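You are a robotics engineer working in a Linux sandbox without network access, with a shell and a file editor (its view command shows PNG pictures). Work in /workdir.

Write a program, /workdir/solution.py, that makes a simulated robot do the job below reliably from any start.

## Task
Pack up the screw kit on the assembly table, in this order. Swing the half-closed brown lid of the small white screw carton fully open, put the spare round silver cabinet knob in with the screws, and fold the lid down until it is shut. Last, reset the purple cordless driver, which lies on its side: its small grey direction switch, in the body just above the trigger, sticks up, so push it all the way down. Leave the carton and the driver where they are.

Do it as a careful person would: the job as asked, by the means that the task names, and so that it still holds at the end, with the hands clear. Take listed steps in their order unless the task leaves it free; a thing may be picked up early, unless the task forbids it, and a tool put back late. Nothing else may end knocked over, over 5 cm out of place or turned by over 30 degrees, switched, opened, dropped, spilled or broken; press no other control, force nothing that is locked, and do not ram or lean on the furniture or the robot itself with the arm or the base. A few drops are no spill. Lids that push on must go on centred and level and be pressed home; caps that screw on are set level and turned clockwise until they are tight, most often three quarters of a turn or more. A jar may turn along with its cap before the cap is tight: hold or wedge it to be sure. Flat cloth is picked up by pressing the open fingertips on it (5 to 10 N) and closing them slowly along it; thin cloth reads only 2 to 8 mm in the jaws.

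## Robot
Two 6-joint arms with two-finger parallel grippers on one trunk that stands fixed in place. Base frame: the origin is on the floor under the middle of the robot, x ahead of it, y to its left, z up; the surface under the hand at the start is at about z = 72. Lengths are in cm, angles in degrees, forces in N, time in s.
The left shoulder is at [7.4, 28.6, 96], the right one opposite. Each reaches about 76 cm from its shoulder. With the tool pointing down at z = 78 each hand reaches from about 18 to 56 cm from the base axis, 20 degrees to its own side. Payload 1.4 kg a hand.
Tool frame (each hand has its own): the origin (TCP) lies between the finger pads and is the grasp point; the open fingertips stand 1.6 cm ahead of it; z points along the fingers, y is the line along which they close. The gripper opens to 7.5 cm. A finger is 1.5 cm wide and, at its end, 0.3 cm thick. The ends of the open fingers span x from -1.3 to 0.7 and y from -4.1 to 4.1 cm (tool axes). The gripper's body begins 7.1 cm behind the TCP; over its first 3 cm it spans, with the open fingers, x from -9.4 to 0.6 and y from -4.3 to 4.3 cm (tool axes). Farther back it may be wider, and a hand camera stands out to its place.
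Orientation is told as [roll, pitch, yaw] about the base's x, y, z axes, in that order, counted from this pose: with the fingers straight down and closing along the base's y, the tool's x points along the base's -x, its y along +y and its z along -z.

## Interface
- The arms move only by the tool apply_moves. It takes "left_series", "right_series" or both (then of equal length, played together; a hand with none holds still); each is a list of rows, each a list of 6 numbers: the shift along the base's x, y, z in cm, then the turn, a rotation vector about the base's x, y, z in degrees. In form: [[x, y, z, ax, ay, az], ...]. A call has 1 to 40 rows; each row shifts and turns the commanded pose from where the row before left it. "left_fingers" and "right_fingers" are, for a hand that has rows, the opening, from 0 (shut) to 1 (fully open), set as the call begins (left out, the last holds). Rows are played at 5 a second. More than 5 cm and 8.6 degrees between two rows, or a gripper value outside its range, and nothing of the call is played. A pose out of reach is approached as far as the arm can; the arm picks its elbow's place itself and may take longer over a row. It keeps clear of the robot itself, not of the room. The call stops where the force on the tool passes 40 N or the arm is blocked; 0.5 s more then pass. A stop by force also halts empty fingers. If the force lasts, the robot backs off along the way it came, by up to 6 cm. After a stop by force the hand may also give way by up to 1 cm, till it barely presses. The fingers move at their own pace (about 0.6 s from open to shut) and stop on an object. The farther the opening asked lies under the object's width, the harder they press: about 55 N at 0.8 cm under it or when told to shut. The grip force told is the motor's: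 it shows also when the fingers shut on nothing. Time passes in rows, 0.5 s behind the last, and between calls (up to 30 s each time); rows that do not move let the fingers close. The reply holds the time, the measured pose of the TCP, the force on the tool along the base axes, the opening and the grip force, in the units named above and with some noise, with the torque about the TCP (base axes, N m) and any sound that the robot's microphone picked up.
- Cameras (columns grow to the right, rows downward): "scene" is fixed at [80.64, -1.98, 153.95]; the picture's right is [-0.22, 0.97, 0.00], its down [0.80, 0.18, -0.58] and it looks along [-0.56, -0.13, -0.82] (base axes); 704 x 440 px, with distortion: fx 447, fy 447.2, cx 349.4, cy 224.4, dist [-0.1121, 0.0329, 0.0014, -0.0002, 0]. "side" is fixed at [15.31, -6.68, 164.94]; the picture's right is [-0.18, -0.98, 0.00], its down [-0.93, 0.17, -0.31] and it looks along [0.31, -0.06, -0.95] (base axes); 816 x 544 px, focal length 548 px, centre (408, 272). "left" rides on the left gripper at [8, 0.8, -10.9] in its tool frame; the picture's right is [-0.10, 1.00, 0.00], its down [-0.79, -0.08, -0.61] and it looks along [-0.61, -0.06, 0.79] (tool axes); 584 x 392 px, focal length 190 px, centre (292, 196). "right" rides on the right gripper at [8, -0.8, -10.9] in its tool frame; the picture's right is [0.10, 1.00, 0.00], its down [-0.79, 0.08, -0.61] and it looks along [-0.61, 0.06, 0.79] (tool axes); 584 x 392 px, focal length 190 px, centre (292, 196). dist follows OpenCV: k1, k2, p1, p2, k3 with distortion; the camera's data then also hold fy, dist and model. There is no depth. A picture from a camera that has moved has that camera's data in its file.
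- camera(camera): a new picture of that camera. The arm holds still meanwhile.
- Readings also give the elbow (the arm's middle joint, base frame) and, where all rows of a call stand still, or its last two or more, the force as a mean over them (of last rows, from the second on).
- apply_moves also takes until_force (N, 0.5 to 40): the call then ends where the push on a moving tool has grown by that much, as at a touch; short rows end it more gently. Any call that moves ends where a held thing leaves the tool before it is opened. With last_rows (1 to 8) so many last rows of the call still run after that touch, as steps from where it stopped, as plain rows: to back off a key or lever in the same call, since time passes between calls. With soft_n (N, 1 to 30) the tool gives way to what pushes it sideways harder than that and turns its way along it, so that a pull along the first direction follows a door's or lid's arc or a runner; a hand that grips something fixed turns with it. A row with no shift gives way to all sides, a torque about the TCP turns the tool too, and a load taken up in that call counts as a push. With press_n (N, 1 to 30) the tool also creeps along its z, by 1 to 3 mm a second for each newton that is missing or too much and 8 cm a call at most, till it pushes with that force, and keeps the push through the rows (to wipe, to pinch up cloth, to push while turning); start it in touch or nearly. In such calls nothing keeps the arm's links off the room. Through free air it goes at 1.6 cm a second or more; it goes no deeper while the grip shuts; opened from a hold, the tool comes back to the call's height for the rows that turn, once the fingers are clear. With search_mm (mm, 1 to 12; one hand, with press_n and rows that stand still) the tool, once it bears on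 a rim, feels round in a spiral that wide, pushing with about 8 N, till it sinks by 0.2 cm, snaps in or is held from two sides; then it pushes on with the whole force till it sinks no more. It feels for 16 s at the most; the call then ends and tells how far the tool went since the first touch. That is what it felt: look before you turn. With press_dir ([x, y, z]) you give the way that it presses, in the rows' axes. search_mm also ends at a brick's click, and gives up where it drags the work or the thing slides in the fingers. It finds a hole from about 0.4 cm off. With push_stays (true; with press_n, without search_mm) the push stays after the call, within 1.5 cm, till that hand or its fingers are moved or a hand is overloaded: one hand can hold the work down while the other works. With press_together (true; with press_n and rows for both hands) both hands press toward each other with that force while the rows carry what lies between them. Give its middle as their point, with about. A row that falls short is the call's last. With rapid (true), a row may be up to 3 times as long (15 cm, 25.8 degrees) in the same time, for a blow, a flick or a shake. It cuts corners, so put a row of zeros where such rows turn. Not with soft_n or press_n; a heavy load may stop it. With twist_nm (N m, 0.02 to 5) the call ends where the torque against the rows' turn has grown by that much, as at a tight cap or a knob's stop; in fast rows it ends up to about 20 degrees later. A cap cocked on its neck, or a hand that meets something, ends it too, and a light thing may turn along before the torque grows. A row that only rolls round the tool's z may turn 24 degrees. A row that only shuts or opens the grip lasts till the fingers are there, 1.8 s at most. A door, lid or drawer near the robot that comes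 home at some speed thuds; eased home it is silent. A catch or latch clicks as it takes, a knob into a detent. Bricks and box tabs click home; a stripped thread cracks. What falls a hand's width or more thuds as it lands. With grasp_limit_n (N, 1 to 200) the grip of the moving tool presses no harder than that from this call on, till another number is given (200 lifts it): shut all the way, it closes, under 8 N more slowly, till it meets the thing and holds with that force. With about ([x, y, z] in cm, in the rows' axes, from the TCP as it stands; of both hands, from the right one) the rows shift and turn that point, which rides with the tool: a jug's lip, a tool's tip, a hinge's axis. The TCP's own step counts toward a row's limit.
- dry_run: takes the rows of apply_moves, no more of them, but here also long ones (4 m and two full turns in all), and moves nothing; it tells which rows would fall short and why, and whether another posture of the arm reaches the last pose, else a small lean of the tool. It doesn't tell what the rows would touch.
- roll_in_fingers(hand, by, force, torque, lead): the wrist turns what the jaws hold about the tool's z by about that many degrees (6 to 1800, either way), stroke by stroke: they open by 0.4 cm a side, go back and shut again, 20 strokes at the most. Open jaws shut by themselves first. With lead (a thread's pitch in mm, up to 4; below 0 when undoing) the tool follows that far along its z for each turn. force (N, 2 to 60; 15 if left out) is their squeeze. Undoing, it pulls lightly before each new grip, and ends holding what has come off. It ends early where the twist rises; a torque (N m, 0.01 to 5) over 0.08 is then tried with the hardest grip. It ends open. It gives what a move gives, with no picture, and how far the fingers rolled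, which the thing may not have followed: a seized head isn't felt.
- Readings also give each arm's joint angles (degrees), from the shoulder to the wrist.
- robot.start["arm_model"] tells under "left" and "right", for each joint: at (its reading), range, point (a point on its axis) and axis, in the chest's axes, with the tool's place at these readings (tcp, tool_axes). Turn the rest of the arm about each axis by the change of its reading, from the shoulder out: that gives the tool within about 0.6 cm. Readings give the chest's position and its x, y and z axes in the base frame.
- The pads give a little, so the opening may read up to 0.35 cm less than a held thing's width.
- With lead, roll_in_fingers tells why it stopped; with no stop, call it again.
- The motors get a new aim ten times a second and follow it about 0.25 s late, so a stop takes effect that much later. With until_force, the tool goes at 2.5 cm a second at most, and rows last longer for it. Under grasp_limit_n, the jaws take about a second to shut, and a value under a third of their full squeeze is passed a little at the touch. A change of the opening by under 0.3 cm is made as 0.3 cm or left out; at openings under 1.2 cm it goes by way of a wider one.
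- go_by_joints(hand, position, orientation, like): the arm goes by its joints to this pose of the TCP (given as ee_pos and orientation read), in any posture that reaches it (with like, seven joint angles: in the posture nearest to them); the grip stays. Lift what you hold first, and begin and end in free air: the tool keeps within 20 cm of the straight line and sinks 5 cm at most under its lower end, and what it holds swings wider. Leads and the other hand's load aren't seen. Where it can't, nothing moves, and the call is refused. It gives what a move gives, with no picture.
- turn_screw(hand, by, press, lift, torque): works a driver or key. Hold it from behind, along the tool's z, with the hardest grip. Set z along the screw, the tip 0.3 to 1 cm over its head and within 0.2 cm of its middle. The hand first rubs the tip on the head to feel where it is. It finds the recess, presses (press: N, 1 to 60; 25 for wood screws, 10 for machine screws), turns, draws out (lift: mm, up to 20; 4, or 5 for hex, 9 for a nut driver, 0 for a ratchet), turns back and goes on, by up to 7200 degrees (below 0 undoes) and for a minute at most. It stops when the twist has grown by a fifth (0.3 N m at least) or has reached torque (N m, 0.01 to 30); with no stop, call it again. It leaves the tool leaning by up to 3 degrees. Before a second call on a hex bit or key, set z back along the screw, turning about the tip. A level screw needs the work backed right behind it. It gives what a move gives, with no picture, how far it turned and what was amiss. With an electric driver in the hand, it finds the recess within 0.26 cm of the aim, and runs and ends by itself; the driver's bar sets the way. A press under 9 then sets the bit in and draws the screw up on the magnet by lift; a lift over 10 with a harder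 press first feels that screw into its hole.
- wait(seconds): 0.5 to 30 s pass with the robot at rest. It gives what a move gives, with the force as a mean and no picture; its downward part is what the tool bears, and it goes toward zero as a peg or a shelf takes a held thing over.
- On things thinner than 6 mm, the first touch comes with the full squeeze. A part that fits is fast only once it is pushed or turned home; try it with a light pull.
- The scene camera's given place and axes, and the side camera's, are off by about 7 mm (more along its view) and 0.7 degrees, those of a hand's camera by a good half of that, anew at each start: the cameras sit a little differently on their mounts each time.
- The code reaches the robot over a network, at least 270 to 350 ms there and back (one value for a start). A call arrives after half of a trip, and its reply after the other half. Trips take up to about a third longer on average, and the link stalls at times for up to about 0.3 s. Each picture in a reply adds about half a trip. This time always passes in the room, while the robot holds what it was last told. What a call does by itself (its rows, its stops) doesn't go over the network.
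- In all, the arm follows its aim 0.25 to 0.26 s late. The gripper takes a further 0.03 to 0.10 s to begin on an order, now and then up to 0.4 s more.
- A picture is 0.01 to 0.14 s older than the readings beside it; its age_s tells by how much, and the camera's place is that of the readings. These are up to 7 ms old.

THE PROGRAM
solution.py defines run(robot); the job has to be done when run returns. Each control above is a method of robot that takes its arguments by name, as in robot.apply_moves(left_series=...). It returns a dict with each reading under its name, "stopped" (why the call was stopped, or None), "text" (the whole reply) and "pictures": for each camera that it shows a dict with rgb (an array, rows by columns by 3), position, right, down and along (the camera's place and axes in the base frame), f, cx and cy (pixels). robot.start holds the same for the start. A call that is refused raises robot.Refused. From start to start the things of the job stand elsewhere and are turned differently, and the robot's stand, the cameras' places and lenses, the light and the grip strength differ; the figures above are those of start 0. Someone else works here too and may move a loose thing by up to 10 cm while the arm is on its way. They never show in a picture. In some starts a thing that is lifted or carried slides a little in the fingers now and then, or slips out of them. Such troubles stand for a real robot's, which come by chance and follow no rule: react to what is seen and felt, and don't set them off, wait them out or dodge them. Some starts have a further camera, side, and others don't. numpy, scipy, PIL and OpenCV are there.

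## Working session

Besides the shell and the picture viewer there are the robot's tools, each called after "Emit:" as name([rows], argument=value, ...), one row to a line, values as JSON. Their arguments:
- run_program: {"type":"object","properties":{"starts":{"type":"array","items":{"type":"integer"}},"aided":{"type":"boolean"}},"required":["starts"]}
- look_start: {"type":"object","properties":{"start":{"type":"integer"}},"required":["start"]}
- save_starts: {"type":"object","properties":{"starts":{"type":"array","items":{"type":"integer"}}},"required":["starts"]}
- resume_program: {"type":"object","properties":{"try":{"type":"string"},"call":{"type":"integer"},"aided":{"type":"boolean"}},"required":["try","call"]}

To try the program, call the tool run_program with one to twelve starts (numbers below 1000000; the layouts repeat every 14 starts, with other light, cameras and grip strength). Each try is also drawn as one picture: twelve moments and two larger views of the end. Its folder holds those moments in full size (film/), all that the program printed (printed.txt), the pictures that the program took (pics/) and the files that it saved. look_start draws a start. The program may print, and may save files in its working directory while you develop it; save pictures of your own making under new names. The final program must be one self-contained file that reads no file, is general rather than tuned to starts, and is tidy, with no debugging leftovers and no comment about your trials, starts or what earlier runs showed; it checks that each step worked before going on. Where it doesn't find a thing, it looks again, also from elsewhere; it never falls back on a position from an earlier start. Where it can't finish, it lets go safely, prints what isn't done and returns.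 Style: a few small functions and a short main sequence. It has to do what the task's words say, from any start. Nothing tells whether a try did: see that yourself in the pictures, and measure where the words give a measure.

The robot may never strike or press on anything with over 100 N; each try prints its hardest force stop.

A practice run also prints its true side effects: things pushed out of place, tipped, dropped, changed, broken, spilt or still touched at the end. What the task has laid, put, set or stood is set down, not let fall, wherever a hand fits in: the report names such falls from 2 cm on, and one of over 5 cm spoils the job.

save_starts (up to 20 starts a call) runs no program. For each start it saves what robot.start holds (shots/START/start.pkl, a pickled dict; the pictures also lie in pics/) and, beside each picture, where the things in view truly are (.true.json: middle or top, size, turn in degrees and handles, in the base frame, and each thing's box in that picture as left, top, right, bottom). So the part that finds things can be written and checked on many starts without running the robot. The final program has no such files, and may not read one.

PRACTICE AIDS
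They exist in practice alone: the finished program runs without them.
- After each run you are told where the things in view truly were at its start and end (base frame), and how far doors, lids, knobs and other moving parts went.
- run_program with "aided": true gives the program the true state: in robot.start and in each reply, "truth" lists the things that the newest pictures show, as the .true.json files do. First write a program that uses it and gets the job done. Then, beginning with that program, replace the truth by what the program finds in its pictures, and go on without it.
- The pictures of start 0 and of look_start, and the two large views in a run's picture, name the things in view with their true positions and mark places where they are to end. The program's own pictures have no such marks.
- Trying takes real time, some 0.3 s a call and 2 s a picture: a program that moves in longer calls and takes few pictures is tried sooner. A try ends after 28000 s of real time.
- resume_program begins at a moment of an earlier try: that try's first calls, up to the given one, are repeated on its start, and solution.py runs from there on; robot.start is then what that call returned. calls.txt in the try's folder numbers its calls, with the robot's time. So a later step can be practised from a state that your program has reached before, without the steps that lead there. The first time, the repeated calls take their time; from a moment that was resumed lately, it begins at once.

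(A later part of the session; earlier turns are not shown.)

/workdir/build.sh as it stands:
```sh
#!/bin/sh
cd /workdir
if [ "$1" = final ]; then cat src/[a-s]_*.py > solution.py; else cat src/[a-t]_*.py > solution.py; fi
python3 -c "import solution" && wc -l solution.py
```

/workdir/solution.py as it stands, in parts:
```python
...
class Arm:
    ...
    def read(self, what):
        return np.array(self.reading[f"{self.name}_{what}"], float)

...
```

```bash
cd /workdir && ./build.sh final && wc -l solution.py && awk 'length>116' solution.py | head && python -c "import ast,sys;ast.parse(open('solution.py').read())" && sed -n 1,330p solution.py
```

```text
1340 solution.py
1340 solution.py
"""Pack up the screw kit: open the carton, put the knob in, shut the lid, reset the driver's switch.

Lengths are in cm and angles in degrees. Things are modelled as convex parts, which serve both to
find them in the pictures and to keep the hands clear of them.
"""
import copy
from collections import namedtuple
from itertools import product

import cv2
import numpy as np
from scipy import ndimage
from scipy.optimize import least_squares
from scipy.spatial import ConvexHull
from scipy.spatial.transform import Rotation

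TABLE = 72.0
X, Y, Z = np.eye(3)
DOWN = np.diag([-1.0, 1.0, -1.0])


class Trouble(Exception):
    """A step cannot go on as planned."""


def turn(vector):
    """Rotation matrices of rotation vectors."""
    vector = np.asarray(vector, float)
    matrices = Rotation.from_rotvec(vector.reshape(-1, 3), degrees=True).as_matrix()
    return matrices.reshape(vector.shape + (3,))


def about(axis, angle):
    return turn(np.asarray(angle, float)[..., None] * axis)


def polar(angle):
    """The sine and the cosine of an angle."""
    return np.sin(np.radians(angle)), np.cos(np.radians(angle))


def norm(vectors):
    return np.linalg.norm(vectors, axis=-1)


def grid(*axes):
    return np.array(list(product(*axes)), float)


# ---------------------------------------------------------------- shapes

class Part:
    """A convex solid of one colour."""

    def __init__(self, name, colour, corners):
        self.name, self.colour, self.corners = name, colour, np.asarray(corners, float)
        self.planes = np.unique(ConvexHull(self.corners).equations.round(4), axis=0)

    def placed(self, rotation, shift):
        part = copy.copy(self)
        normals = self.planes[:, :3] @ rotation.T
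        part.corners = self.corners @ rotation.T + shift
        part.planes = np.c_[normals, self.planes[:, 3] - normals @ shift]
        return part

    def distance(self, points):
        return (points @ self.planes[:, :3].T + self.planes[:, 3]).max(-1)

    def entry(self, eye, rays):
        """At what multiple of each ray from the eye the solid begins; infinity for a miss."""
        slope = rays @ self.planes[:, :3].T + 1e-12
        crossing = -(self.planes[:, :3] @ eye + self.planes[:, 3]) / slope
        enter = np.where(slope < 0, crossing, 0).max(-1)
        leave = np.where(slope > 0, crossing, np.inf).min(-1)
        return np.where(enter < leave, enter, np.inf)


def lathe(axis, centre, *profile):
    """Corners of a round solid from its (place along the axis, radius) pairs."""
    ring = about(axis, np.arange(0, 360, 18)) @ np.roll(axis, 1)
    return np.concatenate([centre + at * axis + radius * ring for at, radius in profile])


def block(xs, ys, zs, bevel):
    """Corners of a box with bevelled edges."""
    x, y, z = np.add([xs, ys, zs], [bevel, -bevel])
    return np.r_[grid(xs, y, z), grid(x, ys, z), grid(x, y, zs)]


def section(y, left, right, half, bevel=0.27):
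    """Corners of a bevelled cross-section at some y."""
    return np.r_[grid((left, right), [y], (bevel - half, half - bevel)),
                 grid((left + bevel, right - bevel), [y], (-half, half))]


def moved(parts, rotation, shift):
    return [part.placed(rotation, np.asarray(shift, float)) for part in parts]


HINGE = np.array([-4.98, 0.0, 7.66])
LID_OPEN = 170.0
FLAP_RADIUS = 10.1
BOX = [Part("wall", "white", grid((4.82, 5), (-6, 6), (0, 7.5))),
       Part("wall", "white", grid((-5, -4.82), (-6, 6), (0, 7.5))),
       Part("wall", "white", grid((-5, 5), (5.82, 6), (0, 7.5))),
       Part("wall", "white", grid((-5, 5), (-6, -5.82), (0, 7.5))),
       Part("floor", "dark", grid((-4.82, 4.82), (-5.82, 5.82), (0, 0.1)))]
LID = [Part("lid", "brown", grid((0, 10.04), (-6, 6), (-0.02, 0.02))),
       Part("flap", "white", grid((10.01, 10.13), (-5.5, 5.5), (-1.96, 0)))]
KNOB = [Part("head", "steel", lathe(Z, 0, (0, 1.0), (0.15, 1.48), (0.35, 1.6), (0.85, 1.4), (1.5, 0.57))),
        Part("stem", "steel", lathe(Z, 0, (1.5, 0.57), (2.6, 0.57))),
        Part("flange", "steel", lathe(Z, 0, (2.6, 0.9), (2.7, 0.9)))]
# The driver's origin is the switch's middle; its x runs along the bit and its y toward the motor.
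DRIVER = [Part("motor", "purple", lathe(X, 3.39 * Y, (-4.41, 2.26), (-3.05, 2.88), (6.44, 2.88), (7.65, 2.33))),
          Part("cap", "white", lathe(X, 3.39 * Y, (-5.56, 2.24), (-4.41, 2.24))),
          Part("collar", "purple", lathe(X, 3.39 * Y, (8.02, 2.4), (9.92, 1.95))),
          Part("chuck", "dark", lathe(X, 3.39 * Y, (9.92, 1.19), (12.9, 0.8))),
          Part("neck", "white", np.r_[section(1.6, -2.64, 1.61, 1.55), section(-2.52, -1.94, 1.68, 1.45)]),
          Part("handle", "white", np.r_[section(-2.52, -1.94, 1.68, 1.45), section(-9.4, -2.86, 0.86, 1.4)]),
          Part("trigger", "steel", block((1.44, 3.57), (-2.69, -0.31), (-0.82, 0.82), 0.2)),
          Part("foot", "purple", block((-3.94, 6.05), (-11.24, -9.4), (-3, 3), 0.4)),
          Part("rail", "purple", grid((-3.66, 5.59), (-12.02, -11.24), (-3, 3))),
          Part("battery", "white", block((-4.32, 6.68), (-16.47, -12.02), (-3.6, 3.6), 0.5))]
SWITCH_FLUSH = np.array([0, 0.07, 4.72])
SWITCH_TRAVEL = 0.8
FURNITURE = [Part("table", None, grid((0, 150), (-150, 150), (0, TABLE))),
             Part("chest", None, grid((-10, 16), (-45, 45), (0, 88)))]


def stand(parts, pose):
    """The parts of a thing at pose = (x, y, z, yaw, state); z is the table's height under it."""
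    return moved(parts, about(Z, pose[3]), pose[:3])


def on_thing(pose, points):
    """Base coordinates of points given in a thing's own frame."""
    return np.asarray(points, float) @ about(Z, pose[3]).T + pose[:3]


def carton_parts(pose):
    """The carton's x runs from the hinge to the front, and its state is the lid's angle."""
    return stand(BOX + moved(LID, about(Y, -pose[4]), HINGE), pose)


def knob_parts(pose):
    """The knob's state is how far its stem leans from upright toward its x."""
    parts = moved(moved(KNOB, np.eye(3), -Z), about(Y, pose[4]), 0 * Z)
    return stand(moved(parts, np.eye(3), -Z * min(part.corners[:, 2].min() for part in parts)), pose)


def driver_parts(pose):
    """The driver's state is how far its switch sticks up."""
    switch = Part("switch", "steel", lathe(Z, 0, (1.5, 0.44), (1.62 + pose[4], 0.44)))
    return stand(moved(DRIVER + [switch], about(X, -2.4), 3.1 * Z), pose)


def on_arc(carton, radius, angle, along=0.0):
    """Points at some distance and angle from the carton's hinge."""
    sin, cos = polar(angle)
    return on_thing(carton, HINGE + np.stack(np.broadcast_arrays(radius * cos, along, radius * sin), -1))


def except_for(parts, *names):
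    return [part for part in parts if part.name not in names]


def middle_of(parts):
    corners = np.concatenate([part.corners for part in parts])
    return (corners.min(0) + corners.max(0)) / 2


def hidden(point, eyes, parts):
    """From which of the eyes the parts hide a point."""
    return np.min([part.entry(point, eyes - point) for part in parts], axis=0) < 1


# ---------------------------------------------------------------- arms

SHOULDER_OUT, SHOULDER_UP, UPPER_ARM, FOREARM, WRIST_LINK = 2.0, 96.0, 26.39, 25.23, 7.41
WRIST_TO_TIP = np.array([4.42, 0.0, 18.22])
TCP_TO_TIP = 1.6
OPENING = 7.5
INWARD = 0.3
# Azimuth, shoulder, elbow bend, wrist pitch, wrist yaw and roll. A straight elbow misreads forces.
JOINT_LOW = np.array([-110, -60, 18, -74, -80, -118])
JOINT_HIGH = np.array([110, 118, 150, 101.7, 80, 118])

# Balls (x, y, z, radius) that fill the hand, from the tip of the shut fingers, in tool axes.
FINGER = np.array([(0.4, 0.1, -0.2, 0.2), (-0.5, 0.1, -0.2, 0.2), (0.3, 0.25, -1.5, 0.35),
                   (-1.6, 0.25, -1.5, 0.35), (0.2, 0.45, -3, 0.5), (-1.4, 0.45, -3, 0.5),
                   (-3, 0.45, -3, 0.5), (0, 0.9, -4.8, 0.8), (-2.2, 0.9, -4.8, 0.8),
                   (-4.4, 0.9, -4.8, 0.8), (-0.3, 1.5, -6.5, 1.1), (-3.3, 1.5, -6.5, 1.1),
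                   (-6, 1.5, -6.5, 1.1), (-8.8, 1.3, -7.4, 1.1), (-0.3, 2.3, -8.2, 1.1),
                   (-4.5, 2.3, -8.2, 1.1), (-8.8, 2.3, -8.2, 1.1)])
BODY = np.r_[grid((-8.2, -4.5, -0.8), (-3.6, 0, 3.6), [-10.2], [1.6]),
             grid((1, 3, 5), [0], [-13.8], [1]),
             [(8.6, 0, -13.7, 2.5), (-4.5, 0, -14.5, 3.3), (-4.5, 0, -20, 5), (-4.5, 0, -26, 5)]]
CAMERA = np.array([8.0, 0.0, -12.5])
LOAD = np.array([(0, 0, 0.2, 2.0)])


def balls(gap, behind=0.0):
    """The hand with its fingers at some gap, from some way behind the tip on."""
    finger = FINGER + [0, gap / 2, 0, 0]
    hand = np.r_[finger, finger * [1, -1, 1, 1], BODY]
    return hand[-hand[:, 2] >= behind]


def clearance(tips, axes, hand, parts):
    """The least room between the parts and the hand's balls, for each pose."""
    points = tips[..., None, :] + hand[:, :3] @ np.swapaxes(axes, -1, -2)
    return np.min([(part.distance(points) - hand[:, 3]).min(-1) for part in parts], axis=0)


def lowest_corner(axes):
    """From the tip of the shut fingers to where they first meet something level."""
    corners = grid((-0.55, 0.55), (-0.15, 0.15), [0]) @ np.swapaxes(axes, -1, -2)
    weights = np.exp(-corners[..., 2:] / 0.15)
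    return (corners * weights).sum(-2) / weights.sum(-2)


def angle_between(first, second):
    return np.degrees(np.arccos(np.clip(((first * second).sum((-1, -2)) - 1) / 2, -1, 1)))


def slant(directions):
    """The angle between directions and straight down."""
    return np.degrees(np.arctan2(norm(directions[..., :2]), -directions[..., 2]))


def wrist_axes(azimuth, tilt, yaw, roll):
    """Tool axes for a tool that leans outward by tilt, sideways by yaw, and is then rolled."""
    return about(Z, azimuth) @ about(Y, -tilt) @ about(X, yaw) @ about(Z, roll) @ DOWN


def steps(poses, shift, swing):
    """Cut the straight ways between (tip, axes) poses into short steps."""
    result = []
    for (tip0, axes0), (tip1, axes1) in zip(poses, poses[1:]):
        spin = Rotation.from_matrix(axes1 @ axes0.T).as_rotvec(degrees=True)
        count = int(max(norm(tip1 - tip0) / shift, norm(spin) / swing) + 0.999) or 1
        result += [(tip0 + (tip1 - tip0) * part, turn(spin * part) @ axes0)
                   for part in np.arange(1, count + 1) / count]
    return result


class Arm:
    """One arm. Its poses are (tip, axes): the point between the fingertips, and the tool's axes."""

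    def __init__(self, robot, name):
        self.robot, self.name, self.reading = robot, name, robot.start
        first_joint = robot.start["arm_model"][name]["point"][0]
        self.base = np.add(first_joint, robot.start["chest position"]) * [1, 1, 0]
        self.side = np.sign(self.base[1])
        self.held = None  # The middle of what the fingers hold, in tool axes from the tip.
        self.taken_at = None  # The pose in which they took it.

    @property
    def loaded(self):
        return self.held is not None

    def read(self, what):
        return np.array(self.reading[f"{self.name}_{what}"], float)

    @property
    def pose(self):
        axes = Rotation.from_euler("xyz", self.read("orientation"), degrees=True).as_matrix() @ DOWN
        return self.read("ee_pos") + TCP_TO_TIP * axes[:, 2], axes

    @property
    def gap(self):
        return float(self.read("finger_gap"))

    def azimuth(self, point):
        return np.degrees(np.arctan2(point[..., 1] - self.base[1], point[..., 0] - self.base[0]))

    def joints(self, tips, axes):
        """Inverse kinematics; the elbow's bend comes out negative where a pose is too far."""
        wrist = tips - axes @ WRIST_TO_TIP
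        azimuth = self.azimuth(wrist)
        local = about(Z, -azimuth) @ axes @ DOWN
        tilt = np.degrees(np.arctan2(-local[..., 0, 2], local[..., 2, 2]))
        yaw = np.degrees(np.arcsin(np.clip(-local[..., 1, 2], -1, 1)))
        roll = np.degrees(np.arctan2(local[..., 1, 0], local[..., 1, 1]))
        sin, cos = polar(tilt)
        out = norm((wrist - self.base)[..., :2]) - SHOULDER_OUT - WRIST_LINK * sin
        up = wrist[..., 2] - SHOULDER_UP + WRIST_LINK * cos
        cosine = (out ** 2 + up ** 2 - UPPER_ARM ** 2 - FOREARM ** 2) / (2 * UPPER_ARM * FOREARM)
        bend = np.degrees(np.arccos(np.clip(cosine, -1, 1))) - 100 * np.maximum(cosine - 1, 0)
        sin, cos = polar(bend)
        shoulder = np.degrees(np.arctan2(out, up) - np.arctan2(FOREARM * sin, UPPER_ARM + FOREARM * cos))
        return np.stack([azimuth, shoulder, bend, 180 - tilt - shoulder - bend, yaw, roll], -1)

    def forward(self, joints):
        azimuth, shoulder, bend, pitch, yaw, roll = np.moveaxis(joints, -1, 0)
        sin, cos = polar(np.stack([shoulder, shoulder + bend, shoulder + bend + pitch], -1))
        links = [UPPER_ARM, FOREARM, WRIST_LINK]
        out, up = SHOULDER_OUT + sin @ links, SHOULDER_UP + cos @ links
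        wrist = self.base + out[..., None] * (about(Z, azimuth) @ X) + up[..., None] * Z
        axes = wrist_axes(azimuth, 180 - shoulder - bend - pitch, yaw, roll)
        return wrist + axes @ WRIST_TO_TIP, axes

    def slack(self, tips, axes):
        """How many degrees the joints keep from their ends at these poses."""
        joints = self.joints(tips, axes)
        return np.minimum(joints - JOINT_LOW, JOINT_HIGH - joints).min(-1)

    def attitudes(self, point):
        """A spread of tool axes with which this arm might work at a point."""
        tilt, yaw, roll = grid(range(-30, 71, 5), range(-60, 61, 10), range(-120, 121, 10)).T
        return wrist_axes(np.full_like(tilt, self.azimuth(point)), tilt, yaw, roll)

    def play(self, poses, gap=None, rest=0, **options):
        """Play a row for each pose, and some rows at rest. Tells whether nothing stopped the hand.

        The rows count from where the hand is read to be, which makes up for the arm's sag.
        """
        rows = []
        for (tip0, axes0), (tip1, axes1) in zip([self.pose] + poses, poses):
            shift = tip1 - tip0 - TCP_TO_TIP * (axes1 - axes0)[:, 2]
            rows.append([*shift, *Rotation.from_matrix(axes1 @ axes0.T).as_rotvec(degrees=True)])
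        rows = np.array(rows + [[0] * 6] * rest, float).tolist()
        if gap is not None:
            options[f"{self.name}_fingers"] = float(np.clip(gap / OPENING, 0, 1))
        for first in range(0, len(rows), 40):
            self.reading = self.robot.apply_moves(**{f"{self.name}_series": rows[first:first + 40]}, **options)
            if self.reading["stopped"]:
                return False
        return True
```

```bash
cd /workdir && sed -n 330,700p solution.py
```

```text
    def move(self, poses, step=1.5, **options):
        """Go straight from pose to pose."""
        return self.play(steps([self.pose] + list(poses), step, min(4 * step, 7)), **options)

    def settle(self, goal, tolerance=0.2, tries=4, leeway=0.8):
        """Close in on a pose; it is a trouble to stay short of the tolerance by more than the leeway."""
        for _ in range(tries):
            if norm(goal[0] - self.pose[0]) > tolerance and not self.move([goal], 1, rest=1):
                raise Trouble(f"the {self.name} hand was stopped")
        if norm(goal[0] - self.pose[0]) > tolerance + leeway:
            raise Trouble(f"the {self.name} hand does not get to its place")

    def withdraw(self, *shifts):
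        """Draw back by some shifts in turn, however hard the hand was pressing."""
        for shift in shifts:
            tip, axes = self.pose
            self.settle((tip + shift, axes), 1.0)

    def bear_down(self, goal, force):
        """Sink toward a pose in short steps that keep over it, and press there with some force."""
        tip, axes = goal
        for height in (3.5, 2.6, 2.0, 1.5, 1.1, 0.8):
            self.move([(tip + height * Z, axes)], 0.4, rest=1)
        # The soft joints turn a push straight down into one that also slides outward.
        inward = about(Z, self.azimuth(tip)) @ X * -INWARD
        self.play([], rest=20, press_n=force, press_dir=(inward - Z).tolist())

    def grip(self, gap, force=40):
        self.play([], gap=gap, rest=5, grasp_limit_n=force)

    def route(self, goal, hand, parts):
        """Poses that lead to the goal by the joints, lifted over the parts as far as needed."""
        first, last = self.joints(*self.pose), self.joints(*goal)
        part = np.linspace(0, 1, 81)[:, None]
        raised = np.minimum(1, 5 * np.minimum(part, 1 - part))
        best = (-np.inf, None)
        for lift, fold, wait in product((0, 6, 12, 20, 30, 45), (0, 25, -12), (0, 0.15)):
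            across = np.clip((part - wait) / (1 - 2 * wait), 0, 1)
            joints = first + (last - first) * across + raised * [0, -lift - fold / 2, fold, 0, 0, 0]
            tips, axes = self.forward(np.clip(joints, JOINT_LOW + 3 * raised, JOINT_HIGH - 3 * raised))
            room = clearance(tips, axes, hand, parts)
            wanted = np.min([room[end] + 0.3 * norm(tips - tips[end]) for end in (0, -1)], axis=0)
            score = min((room - np.minimum(wanted, 3)).min(), -0.2) - (lift + abs(fold) / 2 + 10 * wait) / 100
            if score > best[0]:
                best = score, list(zip(tips, axes))
        return best[1]

    def travel(self, goal, parts, gap=None):
        """Go through the air to the goal."""
        hand = np.r_[balls(max(self.gap, gap or 0)), LOAD[:self.loaded]]
        poses, kept = self.route(goal, hand, parts), [self.pose]
        for pose, after in zip(poses[1:], poses[2:]):
            swing = np.abs(self.joints(*after) - self.joints(*kept[-1])).max()
            if swing > 7 or len(steps([kept[-1], after], 3, 7)) > 1:
                kept.append(pose)
        if not self.play(steps(kept + [goal], 3, 7), gap, rest=2) or norm(self.pose[0] - goal[0]) > 4:
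            raise Trouble(f"the {self.name} hand was held up on its way")

    def park(self, parts):
        goal = self.forward(np.array([self.side * 80, -10, 95, 80, 0, 0.0]))
        if norm(self.pose[0] - goal[0]) > 4:
            self.travel(goal, parts, None if self.loaded else OPENING)


# ---------------------------------------------------------------- pictures

# Bounds on lightness, warmth and purpleness: logarithms, counted from the table's own colour.
COLOURS = {"table": [(-1.3, 0.7), (-0.1, 0.1), (-0.06, 0.07)],
           "brown": [(-1.2, 0.5), (0.1, 0.4), (-0.07, 0.07)],
           "white": [(-1.2, 9), (-9, -0.1), (-0.04, 0.13)],
           "steel": [(-1.4, 9), (-9, -0.08), (-0.04, 0.13)],
           "purple": [(-9, 9), (-0.7, -0.05), (0.15, 0.6)],
           "dark": [(-9, -0.4), (-9, 9), (-9, 9)]}
SOFTNESS = np.array([0.2, 0.06, 0.03])
WORK_AREA = grid(range(35, 76, 2), range(-30, 31, 2), [TABLE])


def sample(image, pixels):
    """An image's values at pixels given in an array of shape (rows, columns, 2)."""
    return cv2.remap(image, pixels.astype(np.float32), None, cv2.INTER_LINEAR)


class View:
    """One picture with its camera. Errors of the camera's pose are turns about the pivot."""

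    def __init__(self, picture):
        self.eye = np.array(picture["position"], float)
        axes = np.transpose([picture["right"], picture["down"], picture["along"]])
        self.axes = Rotation.from_matrix(axes).as_matrix()
        self.focal = np.array([picture["f"], picture.get("fy", picture["f"])], float)
        self.centre = np.array([picture["cx"], picture["cy"]]) - 0.5
        self.distortion = picture.get("dist", np.zeros(5))
        self.pivot, self.wobble = self.eye, 0.7
        self.rgb = picture["rgb"]
        red, green, blue = np.log(self.rgb.astype(np.float32) + 8).transpose(2, 0, 1)
        burnt_out = self.rgb[..., 0] > 250
        red = np.where(burnt_out, np.maximum(red, blue + 1.4 * (green - blue)), red)
        self.shades = np.dstack([(red + green + blue) / 3, red - blue, (red + blue) / 2 - green])
        self.free = np.ones(self.rgb.shape[:2], np.float32)

    def project(self, points):
        local = (points - self.eye) @ self.axes
        x, y = np.moveaxis(local[..., :2] / np.maximum(local[..., 2:], 0.1), -1, 0)
        k1, k2, p1, p2, k3 = self.distortion
        square = np.minimum(x * x + y * y, 2)
        gain = 1 + square * (k1 + square * (k2 + square * k3)) + 2 * (p1 * y + p2 * x)
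        return np.stack([x * gain + p2 * square, y * gain + p1 * square], -1) * self.focal + self.centre

    def turned(self, spin):
        view, rotation = copy.copy(self), turn(spin)
        view.axes, view.eye = rotation @ self.axes, self.pivot + rotation @ (self.eye - self.pivot)
        return view

    def shows(self, pixels):
        return sample(self.free, pixels[None])[0] > 0.99

    def blank(self, corners, margin):
        """Leave out what a convex solid and a margin round it cover."""
        rim = (corners[:, None] + np.reshape(margin, (-1, 1, 1)) * np.r_[np.eye(3), -np.eye(3)]).reshape(-1, 3)
        if ((rim - self.eye) @ self.axes[:, 2]).min() > 1:
            cv2.fillConvexPoly(self.free, cv2.convexHull(self.project(rim).astype(np.int32)), 0)

    def without(self, parts):
        view = copy.copy(self)
        view.free = self.free.copy()
        for part in parts:
            view.blank(part.corners, 0.5)
        view.colours = {name: colour * view.free for name, colour in self.colours.items()}
        return view

    def mean(self, colour, points):
        """How surely those of some points that the view shows have a colour."""
        pixels = self.project(points)[None]
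        return sample(self.colours[colour], pixels).sum() / max(sample(self.free, pixels).sum(), 0.35 * len(points))

    def on_work_area(self, image):
        pixels = self.project(WORK_AREA)
        return sample(image, pixels[None])[0][self.shows(pixels)]

    def table_colour(self):
        """The commonest warm colour where the work area is."""
        shades = self.on_work_area(self.shades)
        shades = shades[shades[:, 0] > np.median(shades[:, 0]) - 0.3]
        return np.median(shades[shades[:, 1] > np.percentile(shades[:, 1], 75) - 0.12], axis=0)

    def sort_colours(self, table):
        """For each colour, a map from -1 (surely not) to 1 (surely), with 0 where the view is blocked."""
        shades = cv2.GaussianBlur(self.shades, (0, 0), 0.8) - table
        spots = self.on_work_area(shades)
        bare = spots[(np.abs(spots[:, 1:]) < 0.08).all(1), 0]
        shades[..., 0] -= np.percentile(bare, 60) if len(bare) > 20 else 0
        self.colours = {}
        for name, bounds in COLOURS.items():
            low, high = np.transpose(bounds)
            margin = (np.minimum(shades - low, high - shades) / SOFTNESS).min(-1)
            self.colours[name] = (np.clip(margin, -1, 1) * self.free).astype(np.float32)
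        # Steel that mirrors the table looks like shaded table, so shade does not speak against steel.
        self.colours["steel"] = np.maximum(self.colours["steel"], np.minimum(self.colours["dark"], 0))


def patches(view, parts, cells=26):
    """Points that cover the parts as the view sees them, and a rim round them, with their colours."""
    corners = np.concatenate([part.corners for part in parts])
    middle = middle_of(parts)
    across = np.linalg.svd([middle - view.eye])[2][1:]
    reach = 1.15 * np.abs((corners - middle) @ across.T).max() + 0.5
    rays = middle - view.eye + grid(*[np.linspace(-reach, reach, cells)] * 2) @ across
    depths = np.array([part.entry(view.eye, rays) for part in parts])
    hit = np.isfinite(depths.min(0))
    kept = ndimage.binary_dilation(hit.reshape(cells, cells), iterations=2).ravel()
    points = view.eye + rays * np.where(hit, depths.min(0), 1)[:, None]
    colours = np.where(hit, np.array([part.colour for part in parts])[depths.argmin(0)], "table")
    return points[kept], colours[kept]


def colour_scores(view, parts, shifts):
    """How well the picture's colours agree with the parts, from -1 to 1, for each shift of them."""
    points, colours = patches(view, parts)
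    pixels = view.project(points + shifts[:, None])
    return sum(sample(view.colours[name], pixels[:, colours == name]).sum(1) for name in set(colours)) / len(points)


def best_match(view, shape, poses, reach, count=7, lifts=(0,)):
    """The best by colour of some poses, each shifted about on the table, as (score, pose)."""
    shifts = grid(*[np.linspace(-reach, reach, count)] * 2, lifts)
    scores = np.array([colour_scores(view, shape(pose), shifts) for pose in poses]) - 0.06 * np.abs(shifts[:, 2])
    which, shift = np.unravel_index(scores.argmax(), scores.shape)
    return scores.max(), poses[which] + np.r_[shifts[shift], 0, 0]


def blobs(view, colour, height, size, count):
    """The clearest spots of one colour and about one size at some height."""
    places = grid(np.arange(20, 90, 0.5), np.arange(-50, 50, 0.5), [height]).reshape(140, 200, 3)
    plan = np.maximum(sample(view.colours[colour], view.project(places)), 0)
    response = ndimage.gaussian_filter(plan, size / 2) - 0.8 * ndimage.gaussian_filter(plan, size * 1.2)
    peaks = (response == ndimage.maximum_filter(response, int(2 * size))) & (response > 0.1)
    return places[peaks][np.argsort(-response[peaks])[:count]]


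def outline(view, parts, spacing=4):
    """Points on the parts' visible outlines, each as two corners and a share of the way between."""
    corners = np.concatenate([part.corners for part in parts])
    pixels, offset, found = view.project(corners), 0, []
    for part in parts:
        own = np.float32(pixels[offset:offset + len(part.corners)])
        ring = offset + cv2.convexHull(own, returnPoints=False)[:, 0]
        offset += len(part.corners)
        lengths = np.r_[0, np.cumsum(norm(pixels[np.roll(ring, -1)] - pixels[ring]))]
        marks = np.arange(spacing / 2, min(lengths[-1], 2000), spacing)
        places = np.interp(marks, lengths, np.arange(len(lengths)))
        found += [(ring[int(at)], ring[(int(at) + 1) % len(ring)], at % 1) for at in places]
    first, second, share = np.reshape(found, (-1, 3)).T
    first, second = first.astype(int), second.astype(int)
    rays = corners[first] + share[:, None] * (corners[second] - corners[first]) - view.eye
    blocked = np.min([part.entry(view.eye, rays) for part in parts], axis=0) < 1 - 0.4 / norm(rays)
    seen = ~blocked & view.shows(view.project(rays + view.eye))
    return first[seen], second[seen], share[seen, None]


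def edge_offsets(view, pixels, normals, reach):
    """For each pixel, how far along its normal the likeliest edge lies, and how clear it is."""
    along = np.arange(-reach - 1, reach + 1.1, 0.25)
    line = pixels[:, None] + along[:, None] * normals[:, None]
    beside = (normals[:, ::-1] * [1, -1])[:, None]
    profile = sum(sample(view.shades, line + step * beside) for step in (-1.5, 0, 1.5)) / 3
    slope = 4 * norm(ndimage.gaussian_filter1d(profile, 3, axis=1, order=1) * [1, 1.5, 2])
    peaks = (slope == ndimage.maximum_filter1d(slope, 3, axis=1)) & (np.abs(along) <= reach)
    strength = np.clip((slope - 0.01) / 0.05, 0, 1) * peaks
    best = (strength * np.exp(-0.7 * (along / reach) ** 2)).argmax(1)
    return along[best], strength[np.arange(len(best)), best]


def fit_edges(view, shape, pose, spread, reaches=(7, 5, 4, 3, 2, 2)):
    """Fit a thing's outlines to the picture's edges, letting the camera turn a little as well.

    Returns the pose, the turned view and the share of the outlines that found an edge.
    """
    spread = np.r_[spread, [view.wobble] * 3]
    change = np.eye(8)[2] * (pose[2] - TABLE) / spread
    pose = np.r_[pose[:2], TABLE, pose[3:]]
    for reach in reaches:
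        first, second, share = outline(view.turned(change[5:] * spread[5:]), shape(pose + (change * spread)[:5]))
        if len(share) < 8:
            return pose, view, 0.0

        def pixels(change, ahead=0.0):
            corners = np.concatenate([part.corners for part in shape(pose + (change * spread)[:5])])
            points = corners[first] + (share + ahead) * (corners[second] - corners[first])
            return view.turned(change[5:] * spread[5:]).project(points)

        here = pixels(change)
        normals = (pixels(change, 0.01) - here)[:, ::-1] * [1, -1]
        normals /= norm(normals)[:, None] + 1e-12
        offsets, strength = edge_offsets(view, here, normals, reach)
        slopes = np.array([((pixels(change + 0.01 * unit) - here) * normals).sum(1) * 100 for unit in np.eye(8)]).T
        step = np.zeros(8)
        for _ in range(5):
            weights = strength / (1 + (3 * (offsets - slopes @ step) / reach) ** 2) / 1.5 ** 2
            step = np.linalg.solve(slopes.T * weights @ slopes + np.eye(8), slopes.T * weights @ offsets - change)
        change += step
    support = np.mean(np.minimum(2 * strength, 1) * (np.abs(offsets - slopes @ step) < 1))
    return pose + (change * spread)[:5], view.turned(change[5:] * spread[5:]), support


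class HandCamera:
    """The camera on a hand, with what has been learnt of how it really sits and points."""

    def __init__(self, arm):
        self.arm, self.brightest, self.shift = arm, 0, np.zeros(3)
        self.twist, self.learnt = np.eye(3), False

    def calibrate(self, view, tip, axes):
        """Find the open fingertips, dark against the brightest that has been seen behind them."""
        self.brightest = np.maximum(self.brightest, view.shades[..., 0])
        apexes = tip + grid([0.7], (-3.9, 3.9), [0]) @ axes.T
        seen = []
        for column, row in view.project(apexes).astype(int):
            window = self.brightest[row - 20:row + 25, column - 20:column + 21]
            finger, ground = np.percentile(window, [3, 70])
            spots = ndimage.label(window < np.log((np.exp(finger) + np.exp(ground)) / 2))[0]
            rows, columns = np.nonzero(spots == np.argmax(np.bincount(spots[-1], weights=spots[-1] > 0)))
            if ground - finger < 0.7 or rows.min() == 0:
                return
            seen.append([column - 20 + columns[rows <= rows.min() + 1].mean(), row - 20 + rows.min() - 0.5])
        fit = least_squares(lambda shift: np.r_[(view.project(apexes - axes @ shift) - seen).ravel(), shift / 0.4],
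                            np.zeros(3))
        if fit.cost < 15:
            self.shift = fit.x

    def correct(self, view):
        """Set a fresh view's camera right, and blank out the fingers in it."""
        (tip, axes), gap = self.arm.pose, self.arm.gap
        if gap > OPENING - 0.2:
            self.calibrate(view, tip, axes)
        view.eye = view.eye + axes @ self.shift
        for finger in np.split(balls(gap)[:2 * len(FINGER)], 2):
            view.blank(tip + finger[:, :3] @ axes.T, finger[:, 3] + 0.35)
        view.free[int(view.project(tip + axes @ [0.7, 0, -5.5])[1]):] = 0
        if self.arm.loaded:
            view.blank(tip + lathe(Z, 0, (0, 2)) @ view.axes.T, 0.5)
        view.pivot, view.wobble = tip, 2.0 if self.learnt else 3.0
        return view.turned(Rotation.from_matrix(self.twist).as_rotvec(degrees=True))

    def learn(self, view, fitted):
        self.twist, self.learnt = fitted.axes @ view.axes.T @ self.twist, True


# ---------------------------------------------------------------- things

Sighting = namedtuple("Sighting", "pose view colour edges")


class Thing:
    """A thing on the table, with its pose as last seen.

    It is searched for by its mark, a part of a telling colour and size, in all of its stances.
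    """

    name = mark = size = stances = None
    state_spread, reaches = 0.001, (7, 5, 4, 3, 2, 2)
    least_shown, least_colour, least_edges = 0.3, 0.4, 0.55

    def __init__(self):
        self.pose, self.seen_by_hand = None, False

    @property
    def parts(self):
        return [] if self.pose is None else self.shape(self.pose)

    def variants(self, pose):
        return [pose]

    def telling(self, eyes):
        """The merit of each place of a camera for making out the thing's state."""
        return 0.0

    def guesses(self, view):
        """Poses that put the mark on a spot of its colour, the likeliest first."""
        poses = np.c_[np.tile([0, 0, TABLE], (len(self.stances), 1)), self.stances]
        marks = [next(part for part in self.shape(pose) if part.name == self.mark) for pose in poses]
        middles = np.array([part.corners.mean(0) for part in marks])
        found = []
        for spot in blobs(view, marks[0].colour, middles[0, 2], self.size, 6):
            on_ray = spot + (view.eye - spot) * (middles - spot)[:, 2:] / (view.eye - spot)[2]
            placed = poses + np.pad(on_ray - middles, [(0, 0), (0, 2)])
            found.append(best_match(view, self.shape, placed, 0.35 * self.size))
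        return [pose for _, pose in sorted(found, key=lambda match: -match[0])[:3]]

    def refine(self, view, pose, reach):
        """Shift and turn a pose until its colours agree best with the picture."""
        pose = best_match(view, self.shape, [pose], reach, 21, (-1.2, -0.6, 0, 0.6, 1.2))[1]
        for scale in (1, 0.4):
            pose = best_match(view, self.shape, self.variants(pose), 0.1 * self.size * scale, 3)[1]
            turned = pose + scale * grid([0], [0], [0], (0, -5, 5, -10, 10), [0])
            pose = best_match(view, self.shape, turned, 0.15 * self.size * scale)[1]
        return pose

    def fit(self, view, pose):
        """Fit a pose to the edges; None if the picture does not bear it out."""
        pose, view, edges = fit_edges(view, self.shape, pose, [2, 2, 0.6, 5, self.state_spread], self.reaches)
        parts = self.shape(pose)
        shown = view.shows(view.project(patches(view, parts)[0])).mean()
        colour = colour_scores(view, parts, np.zeros((1, 3)))[0] / max(shown, 0.4)
        if shown < self.least_shown or colour < self.least_colour or edges < self.least_edges:
            return None
        return Sighting(pose, view, colour, edges)

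    def sight(self, view):
        """Find the thing where it was last seen, or else anywhere in the view."""
        def best(poses):
```

```bash
cd /workdir && sed -n 700,1030p solution.py
```

```text
        def best(poses):
            sightings = [self.fit(view, pose) for pose in poses]
            return max(filter(None, sightings), default=None,
                       key=lambda one: one.colour + one.edges + 0.08 * (one is sightings[0]))

        sighting = self.pose is not None and best([self.pose, self.refine(view, self.pose, 3.0)])
        sighting = sighting or best(self.refine(view, pose, 0.3 * self.size) for pose in self.guesses(view))
        if sighting:
            self.pose = sighting.pose
        return sighting


class Carton(Thing):
    """The lid stays as it is left, so its angle is read from a picture only while lid_known is off."""

    name, mark, size, lid_known = "carton", "lid", 9, False
    shape = staticmethod(carton_parts)

    @property
    def state_spread(self):
        return 0.001 if self.lid_known else 5

    @property
    def stances(self):
        return grid(range(0, 360, 15), [45 if self.pose is None else self.pose[4]])

    def variants(self, pose):
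        return [pose] if self.lid_known else [np.r_[pose[:4], angle] for angle in range(0, 171, 5)]

    def telling(self, eyes):
        edge, further = on_arc(self.pose, FLAP_RADIUS, self.pose[4] + np.array([0, 1]))
        return 8 * norm(np.cross(edge - eyes, further - edge)) / norm(edge - eyes) / norm(further - edge)

    def contents(self, view):
        """The radius of the widest grey patch that the view shows on the brown floor."""
        floor = grid(np.linspace(-4.6, 4.6, 47), np.linspace(-5.6, 5.6, 57), [0.3])
        places = on_thing(self.pose, floor).reshape(47, 57, 3)
        pixels = view.project(places)
        walls = except_for(self.parts, "floor")
        covered = np.min([part.entry(view.eye, places - view.eye) for part in walls], axis=0) < 1
        shown = ~ndimage.binary_dilation(covered, iterations=2) & (sample(view.free, pixels) > 0.99)
        warmth = sample(cv2.GaussianBlur(view.shades[..., 1], (0, 0), 0.8), pixels)
        if shown.mean() < 0.3:
            return 0.0
        grey = shown & (warmth < np.percentile(warmth[shown], 85) - 0.3)
        return 0.2 * ndimage.distance_transform_edt(np.pad(grey, 1)).max()


class Knob(Thing):
    name, mark, size, reaches = "knob", "head", 3, (4, 3, 2, 2)
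    least_shown, least_colour, least_edges = 0.55, 0.45, 0.25
    shape = staticmethod(knob_parts)
    stances = np.r_[[(0, 0), (0, 180)], grid(range(0, 360, 30), [107])]

    def variants(self, pose):
        return [np.r_[pose[:3], stance] for stance in self.stances]

    def fit(self, view, pose):
        """Any grey spot is much like a knob, so the weaker its fit, the more table it needs round it."""
        sighting = super().fit(view, pose)
        bare = sighting and sighting.view.mean("table", lathe(Z, sighting.pose[:3], (1, 3), (1, 4), (1, 5)))
        return sighting if sighting and bare + sighting.colour + sighting.edges > 1.85 else None


class Driver(Thing):
    name, mark, size = "driver", "motor", 7
    shape = staticmethod(driver_parts)
    stances = grid(range(0, 360, 15), [SWITCH_TRAVEL])

    def switch_height(self, view):
        """How far the switch sticks up, told by how much of its dark side shows under its grey top."""
        foot, heights, scores = on_thing(self.pose, SWITCH_FLUSH), np.arange(0, 0.75, 0.1), []
        across = np.linalg.svd([foot - view.eye])[2][1:]
        for height in heights:
            plane = foot + height / 2 * Z + grid(*[np.linspace(-1, 1, 51)] * 2).reshape(51, 51, 2) @ across
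            pegs = [Part("switch", None, lathe(Z, foot, (low, 0.44), (height + 0.01, 0.44))) for low in (0, height)]
            side, top = (np.isfinite(peg.entry(view.eye, plane - view.eye)) for peg in pegs)
            model = cv2.GaussianBlur(np.float32(0.8 * top - side), (0, 0), 1.8)[8:-8, 8:-8]
            picture = sample(view.shades[..., 0], view.project(plane))
            scores.append(cv2.matchTemplate(picture, model, cv2.TM_CCOEFF_NORMED).max())
        return heights[np.argmax(scores)]


# ---------------------------------------------------------------- the bench

# One pose of a way of working, for many ways at once, with the balls that have to clear the parts.
Stage = namedtuple("Stage", "tip axes hand parts")
HEADROOM = [Part("headroom", None, grid((20, 150), (-150, 150), (0, TABLE + 18)))]
CLUTTER = [Part("clutter", None, grid((20, 150), (-150, 150), (0, TABLE + 4.5)))]
SURVEY_POINTS = grid((50, 62, 40), (-12, 12), [TABLE + 2])


def shortfall(value, wanted, least):
    """A penalty that grows as a margin falls short, and rules out what has less than the least."""
    return np.where(value < least, np.inf, 4 * np.maximum(1 - value / wanted, 0) ** 2)


def plan(arms, course):
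    """The best way through a course as (score, arm, poses), or None.

    course(arm) gives the merits of many ways and their stages.
    """
    best = None
    for arm in arms:
        merit, stages = course(arm)
        axes = np.array([stage.axes for stage in stages])
        tips = np.array([np.broadcast_to(stage.tip, (len(merit), 3)) for stage in stages])
        scores = merit - shortfall(arm.slack(tips, axes).min(0), 8, 1.5)
        for batch in np.array_split(np.argsort(-scores), len(scores) // 100 + 1):
            if scores[batch[0]] <= (best[0] if best else -np.inf):
                break
            room = np.min([clearance(tips[at, batch], axes[at, batch], stage.hand, stage.parts)
                           for at, stage in enumerate(stages)], axis=0)
            totals = scores[batch] - shortfall(room, 1.5, 0.1)
            if totals.max() > (best[0] if best else -np.inf):
                way = batch[totals.argmax()]
                best = totals.max(), arm, list(zip(tips[:, way], axes[:, way]))
    return best


def viewing(point, distance, parts, like=None, telling=lambda eyes: 0.0):
    """The course of a single pose from which the hand's camera sees a point well."""
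    def course(arm):
        axes = arm.attitudes(point)
        tips = point - distance * axes[:, :, 2]
        eyes = tips + axes @ CAMERA
        merit = telling(eyes) - ((slant(point - eyes) - 33) / 12) ** 2 - slant(axes[:, :, 2]) / 30
        merit -= angle_between(axes, arm.pose[1] if like is None else like) / 40
        return merit, [Stage(tips, axes, balls(OPENING) + [0, 0, 0, 1.5], parts)]
    return course


class Bench:
    """The robot and what it knows of the table."""

    def __init__(self, robot):
        self.robot = robot
        self.arms = [Arm(robot, "left"), Arm(robot, "right")]
        self.hand_cameras = {arm.name: HandCamera(arm) for arm in self.arms}
        self.carton, self.knob, self.driver = self.things = Carton(), Knob(), Driver()
        self.table_colours = {name: self.prepare(name, picture).table_colour()
                              for name, picture in robot.start["pictures"].items()}

    def parts(self, *without):
        return FURNITURE + [part for thing in self.things if thing not in without for part in thing.parts]

    def obstacles(self, arm):
        return self.parts(self.knob) if arm.loaded else self.parts()

    def parts_with_lid(self, angle, *without):
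        return self.parts(self.carton, *without) + carton_parts(np.r_[self.carton.pose[:4], angle])

    def prepare(self, name, picture):
        view = View(picture)
        return self.hand_cameras[name].correct(view) if name in self.hand_cameras else view

    def view(self, name):
        view = self.prepare(name, self.robot.camera(camera=name)["pictures"][name])
        view.sort_colours(self.table_colours[name])
        return view

    def look(self, name, thing, view=None):
        """Look for a thing through a camera. Big things also show how a hand is really turned."""
        view = view or self.view(name)
        if thing is self.knob:
            return thing.sight(view.without(self.carton.parts + self.driver.parts))
        sighting = thing.sight(view)
        if sighting:
            thing.seen_by_hand = name in self.hand_cameras
            if thing.seen_by_hand:
                self.hand_cameras[name].learn(view, sighting.view)
        return sighting

    def plan(self, course, what, arm=None):
        way = plan([arm] if arm else self.arms, course)
        if way is None:
            raise Trouble(f"no hand can {what}")
        return way[1:]

    def park(self, *arms):
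        for arm in arms or self.arms:
            arm.park(self.parts())

    def go(self, arm, pose, gap=None):
        self.park(*[other for other in self.arms if other is not arm])
        arm.travel(pose, self.obstacles(arm), gap)

    def viewpoints(self):
        """The names of the cameras, each when it has a view of the table: the fixed ones first."""
        self.park()
        yield from (name for name in self.table_colours if name not in self.hand_cameras)
        for far_side, point in product((False, True), SURVEY_POINTS):
            arm = self.arms[int((point[1] < 0) != far_side)]
            way = None if arm.loaded else plan([arm], viewing(point, 24, self.parts() + HEADROOM))
            if way:
                self.go(arm, way[2][0], OPENING)
                yield arm.name

    def search(self, *things):
        """Search the table for things, from one place after another. Returns those not found."""
        missing = list(things)
        for name in self.viewpoints():
            view = self.view(name)
            for thing in (self.carton, self.driver, self.knob):
                sighting = (thing in missing or self.knob in missing) and self.look(name, thing, view)
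                if sighting and name in self.hand_cameras:
                    view = sighting.view
                if sighting and thing in missing:
                    missing.remove(thing)
            if not missing:
                break
        return missing

    def find(self, *things):
        for thing in self.search(*things):
            raise Trouble(f"the {thing.name} is nowhere to be seen")

    def inspect(self, arm, thing, like=None, telling=lambda eyes: 0.0):
        """See a thing from close by with a hand, held like the given axes if it can be."""
        for distance in (15, 20, 17):
            course = viewing(middle_of(thing.parts), distance, self.obstacles(arm), like, telling)
            self.go(arm, self.plan(course, f"see the {thing.name}", arm)[1][0], None if arm.loaded else OPENING)
            before, sighting = thing.pose, self.look(arm.name, thing)
            if sighting and norm(thing.pose[:2] - before[:2]) < 5:
                return sighting
            if not sighting:
                self.find(thing)
        raise Trouble(f"the {thing.name} cannot be made out from close by")

    def lid_angle(self, arm, expected):
        """See how far the lid is open, from where its angle shows best."""
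        self.carton.pose[4], self.carton.lid_known = expected, False
        self.inspect(arm, self.carton, telling=self.carton.telling)
        self.carton.pose[4], self.carton.lid_known = np.clip(self.carton.pose[4], 0, LID_OPEN), True
        return self.carton.pose[4]

    def nearest(self, thing):
        return min(self.arms, key=lambda arm: norm(arm.base - thing.pose[:3]))


# ---------------------------------------------------------------- the lid

LID_BEHIND = 152  # Beyond this angle no finger gets behind the lid.


def sweeping(bench, target):
    """The course on which the shut fingers get behind the lid and push it round to an angle."""
    carton = bench.carton.pose
    now, sign = carton[4], 1 if target == LID_OPEN else -1
    arc = np.linspace(now - 22 * sign, target, 4 + int(abs(target - now) / 15))
    # While the lid overhangs the fingers they rise with its edge, or they would drag the carton.
    # When it is open they keep nearer to the hinge, or they would lift it again by its flap.
    overhang = sign * polar(arc)[1]
    radii = 7.7 + 1.3 * np.maximum(overhang, 0) ** 2 + 0.7 * (sign > 0) * np.minimum(overhang, 0)
    way = [(12.5, now - 26 * sign), (9.7, now - 26 * sign), *zip(radii, arc)]
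    pushing = about(Z, carton[3]) @ X * -sign

    def course(arm):
        axes = arm.attitudes(carton[:3])
        merit = -(norm(axes[:, :2, 2] - 0.3 * pushing[:2]) / 0.4) ** 2
        merit += 3 * np.minimum(axes[:, :, 0] @ pushing + 0.3, 0)
        stages = []
        for at, (radius, angle) in enumerate(way):
            lid = now if at == 0 else np.clip(angle + 45 * sign, 0, LID_OPEN)
            stages.append(Stage(on_arc(carton, radius, angle) - lowest_corner(axes), axes,
                                balls(0, 0 if at == 0 else 2.5), bench.parts_with_lid(lid)))
        clear = stages[-1].tip + 4 * Z - 2 * axes[:, :, 2] - 1.5 * (sign > 0) * pushing
        return merit, stages + [stages[-1]._replace(tip=clear)]
    return course


def sweep_lid(bench, target, depth=0.0):
    """Push the lid round to an angle, aiming some depth lower at the end. Returns its angle as seen."""
    what = "push the lid round"
    arm, poses = bench.plan(sweeping(bench, target), what)
    bench.inspect(arm, bench.carton, poses[0][1])
    arm, poses = bench.plan(sweeping(bench, target), what, arm)
    (first, axes), (last, _), (clear, _) = poses[0], poses[-2], poses[-1]
    bench.go(arm, (first - 2 * axes[:, 2], axes), 0)
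    arm.settle(poses[0], 0.5)
    if arm.move(poses[1:-3] + [(last + 2 * Z, axes)], 1.2) and arm.move([(last + 0.8 * Z, axes)], 0.6):
        arm.move([(last - depth * Z, axes)], 0.4, rest=2)
    arm.withdraw(0.4 * (clear - last), 0.6 * (clear - last))
    return bench.lid_angle(arm, target)


def pinching(bench):
    """The course on which the fingers take the open lid by its flap and swing it partly up."""
    carton = bench.carton.pose
    side, lean, along, end, lag = grid((0, 180), range(-50, 51, 5), (-3, 0, 3), (120, 128, 136, 144), (0, 6, 12)).T
    hinge = about(Z, carton[3]) @ Y

    def pose(share, back=0.0):
        angle = carton[4] + share * (end - carton[4])
        swing = about(hinge, 180 - angle + lag * (1 - 2 * share))
        upright = about(Z, carton[3] + 90) @ about(Y, lean) @ about(Z, side) @ DOWN
        axes = swing @ upright
        lowest = (swing @ lowest_corner(upright)[..., None])[..., 0]
        return on_arc(carton, FLAP_RADIUS, angle - 4, along) - lowest - back * axes[:, :, 2], axes

    def course(arm):
        around = bench.parts(bench.carton) + stand(BOX, carton)
        stages = [Stage(*pose(0, 3.5), balls(3.5), bench.parts()), Stage(*pose(0), balls(3.5, 2.5), bench.parts())]
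        stages += [Stage(*pose(share), balls(0), around) for share in (0.2, 0.4, 0.6, 0.8, 1)]
        merit = -(lean / 35) ** 2 - abs(along) / 10 - ((end - 120) / 16) ** 2 - (lag / 9) ** 2
        return merit, stages + [Stage(*pose(1, 3.5), balls(3), around)]
    return course


def raise_lid(bench):
    """Swing the open lid up far enough for a finger to get behind it."""
    what = "take the lid by its flap"
    arm, poses = bench.plan(pinching(bench), what)
    bench.inspect(arm, bench.carton, poses[0][1])
    arm, poses = bench.plan(pinching(bench), what, arm)
    bench.go(arm, poses[0], 3.5)
    arm.move([((poses[0][0] + poses[1][0]) / 2, poses[1][1])], 1)
    arm.settle(poses[1], 0.3, 2)
    arm.grip(0, 5)
    arm.move(poses[2:-1], 1)
    arm.grip(3)
    arm.withdraw(poses[-1][0] - poses[-2][0] + Z)
    if bench.lid_angle(arm, 130) > LID_BEHIND:
        raise Trouble("the lid did not come up with the fingers")


def push_lid_home(bench, target):
    """Push the lid to one end of its travel, again and harder until it is there or goes no farther."""
    short = np.inf
    for depth in (0.7, 1.1, 1.5):
        before, short = short, abs(sweep_lid(bench, target, depth) - target)
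```

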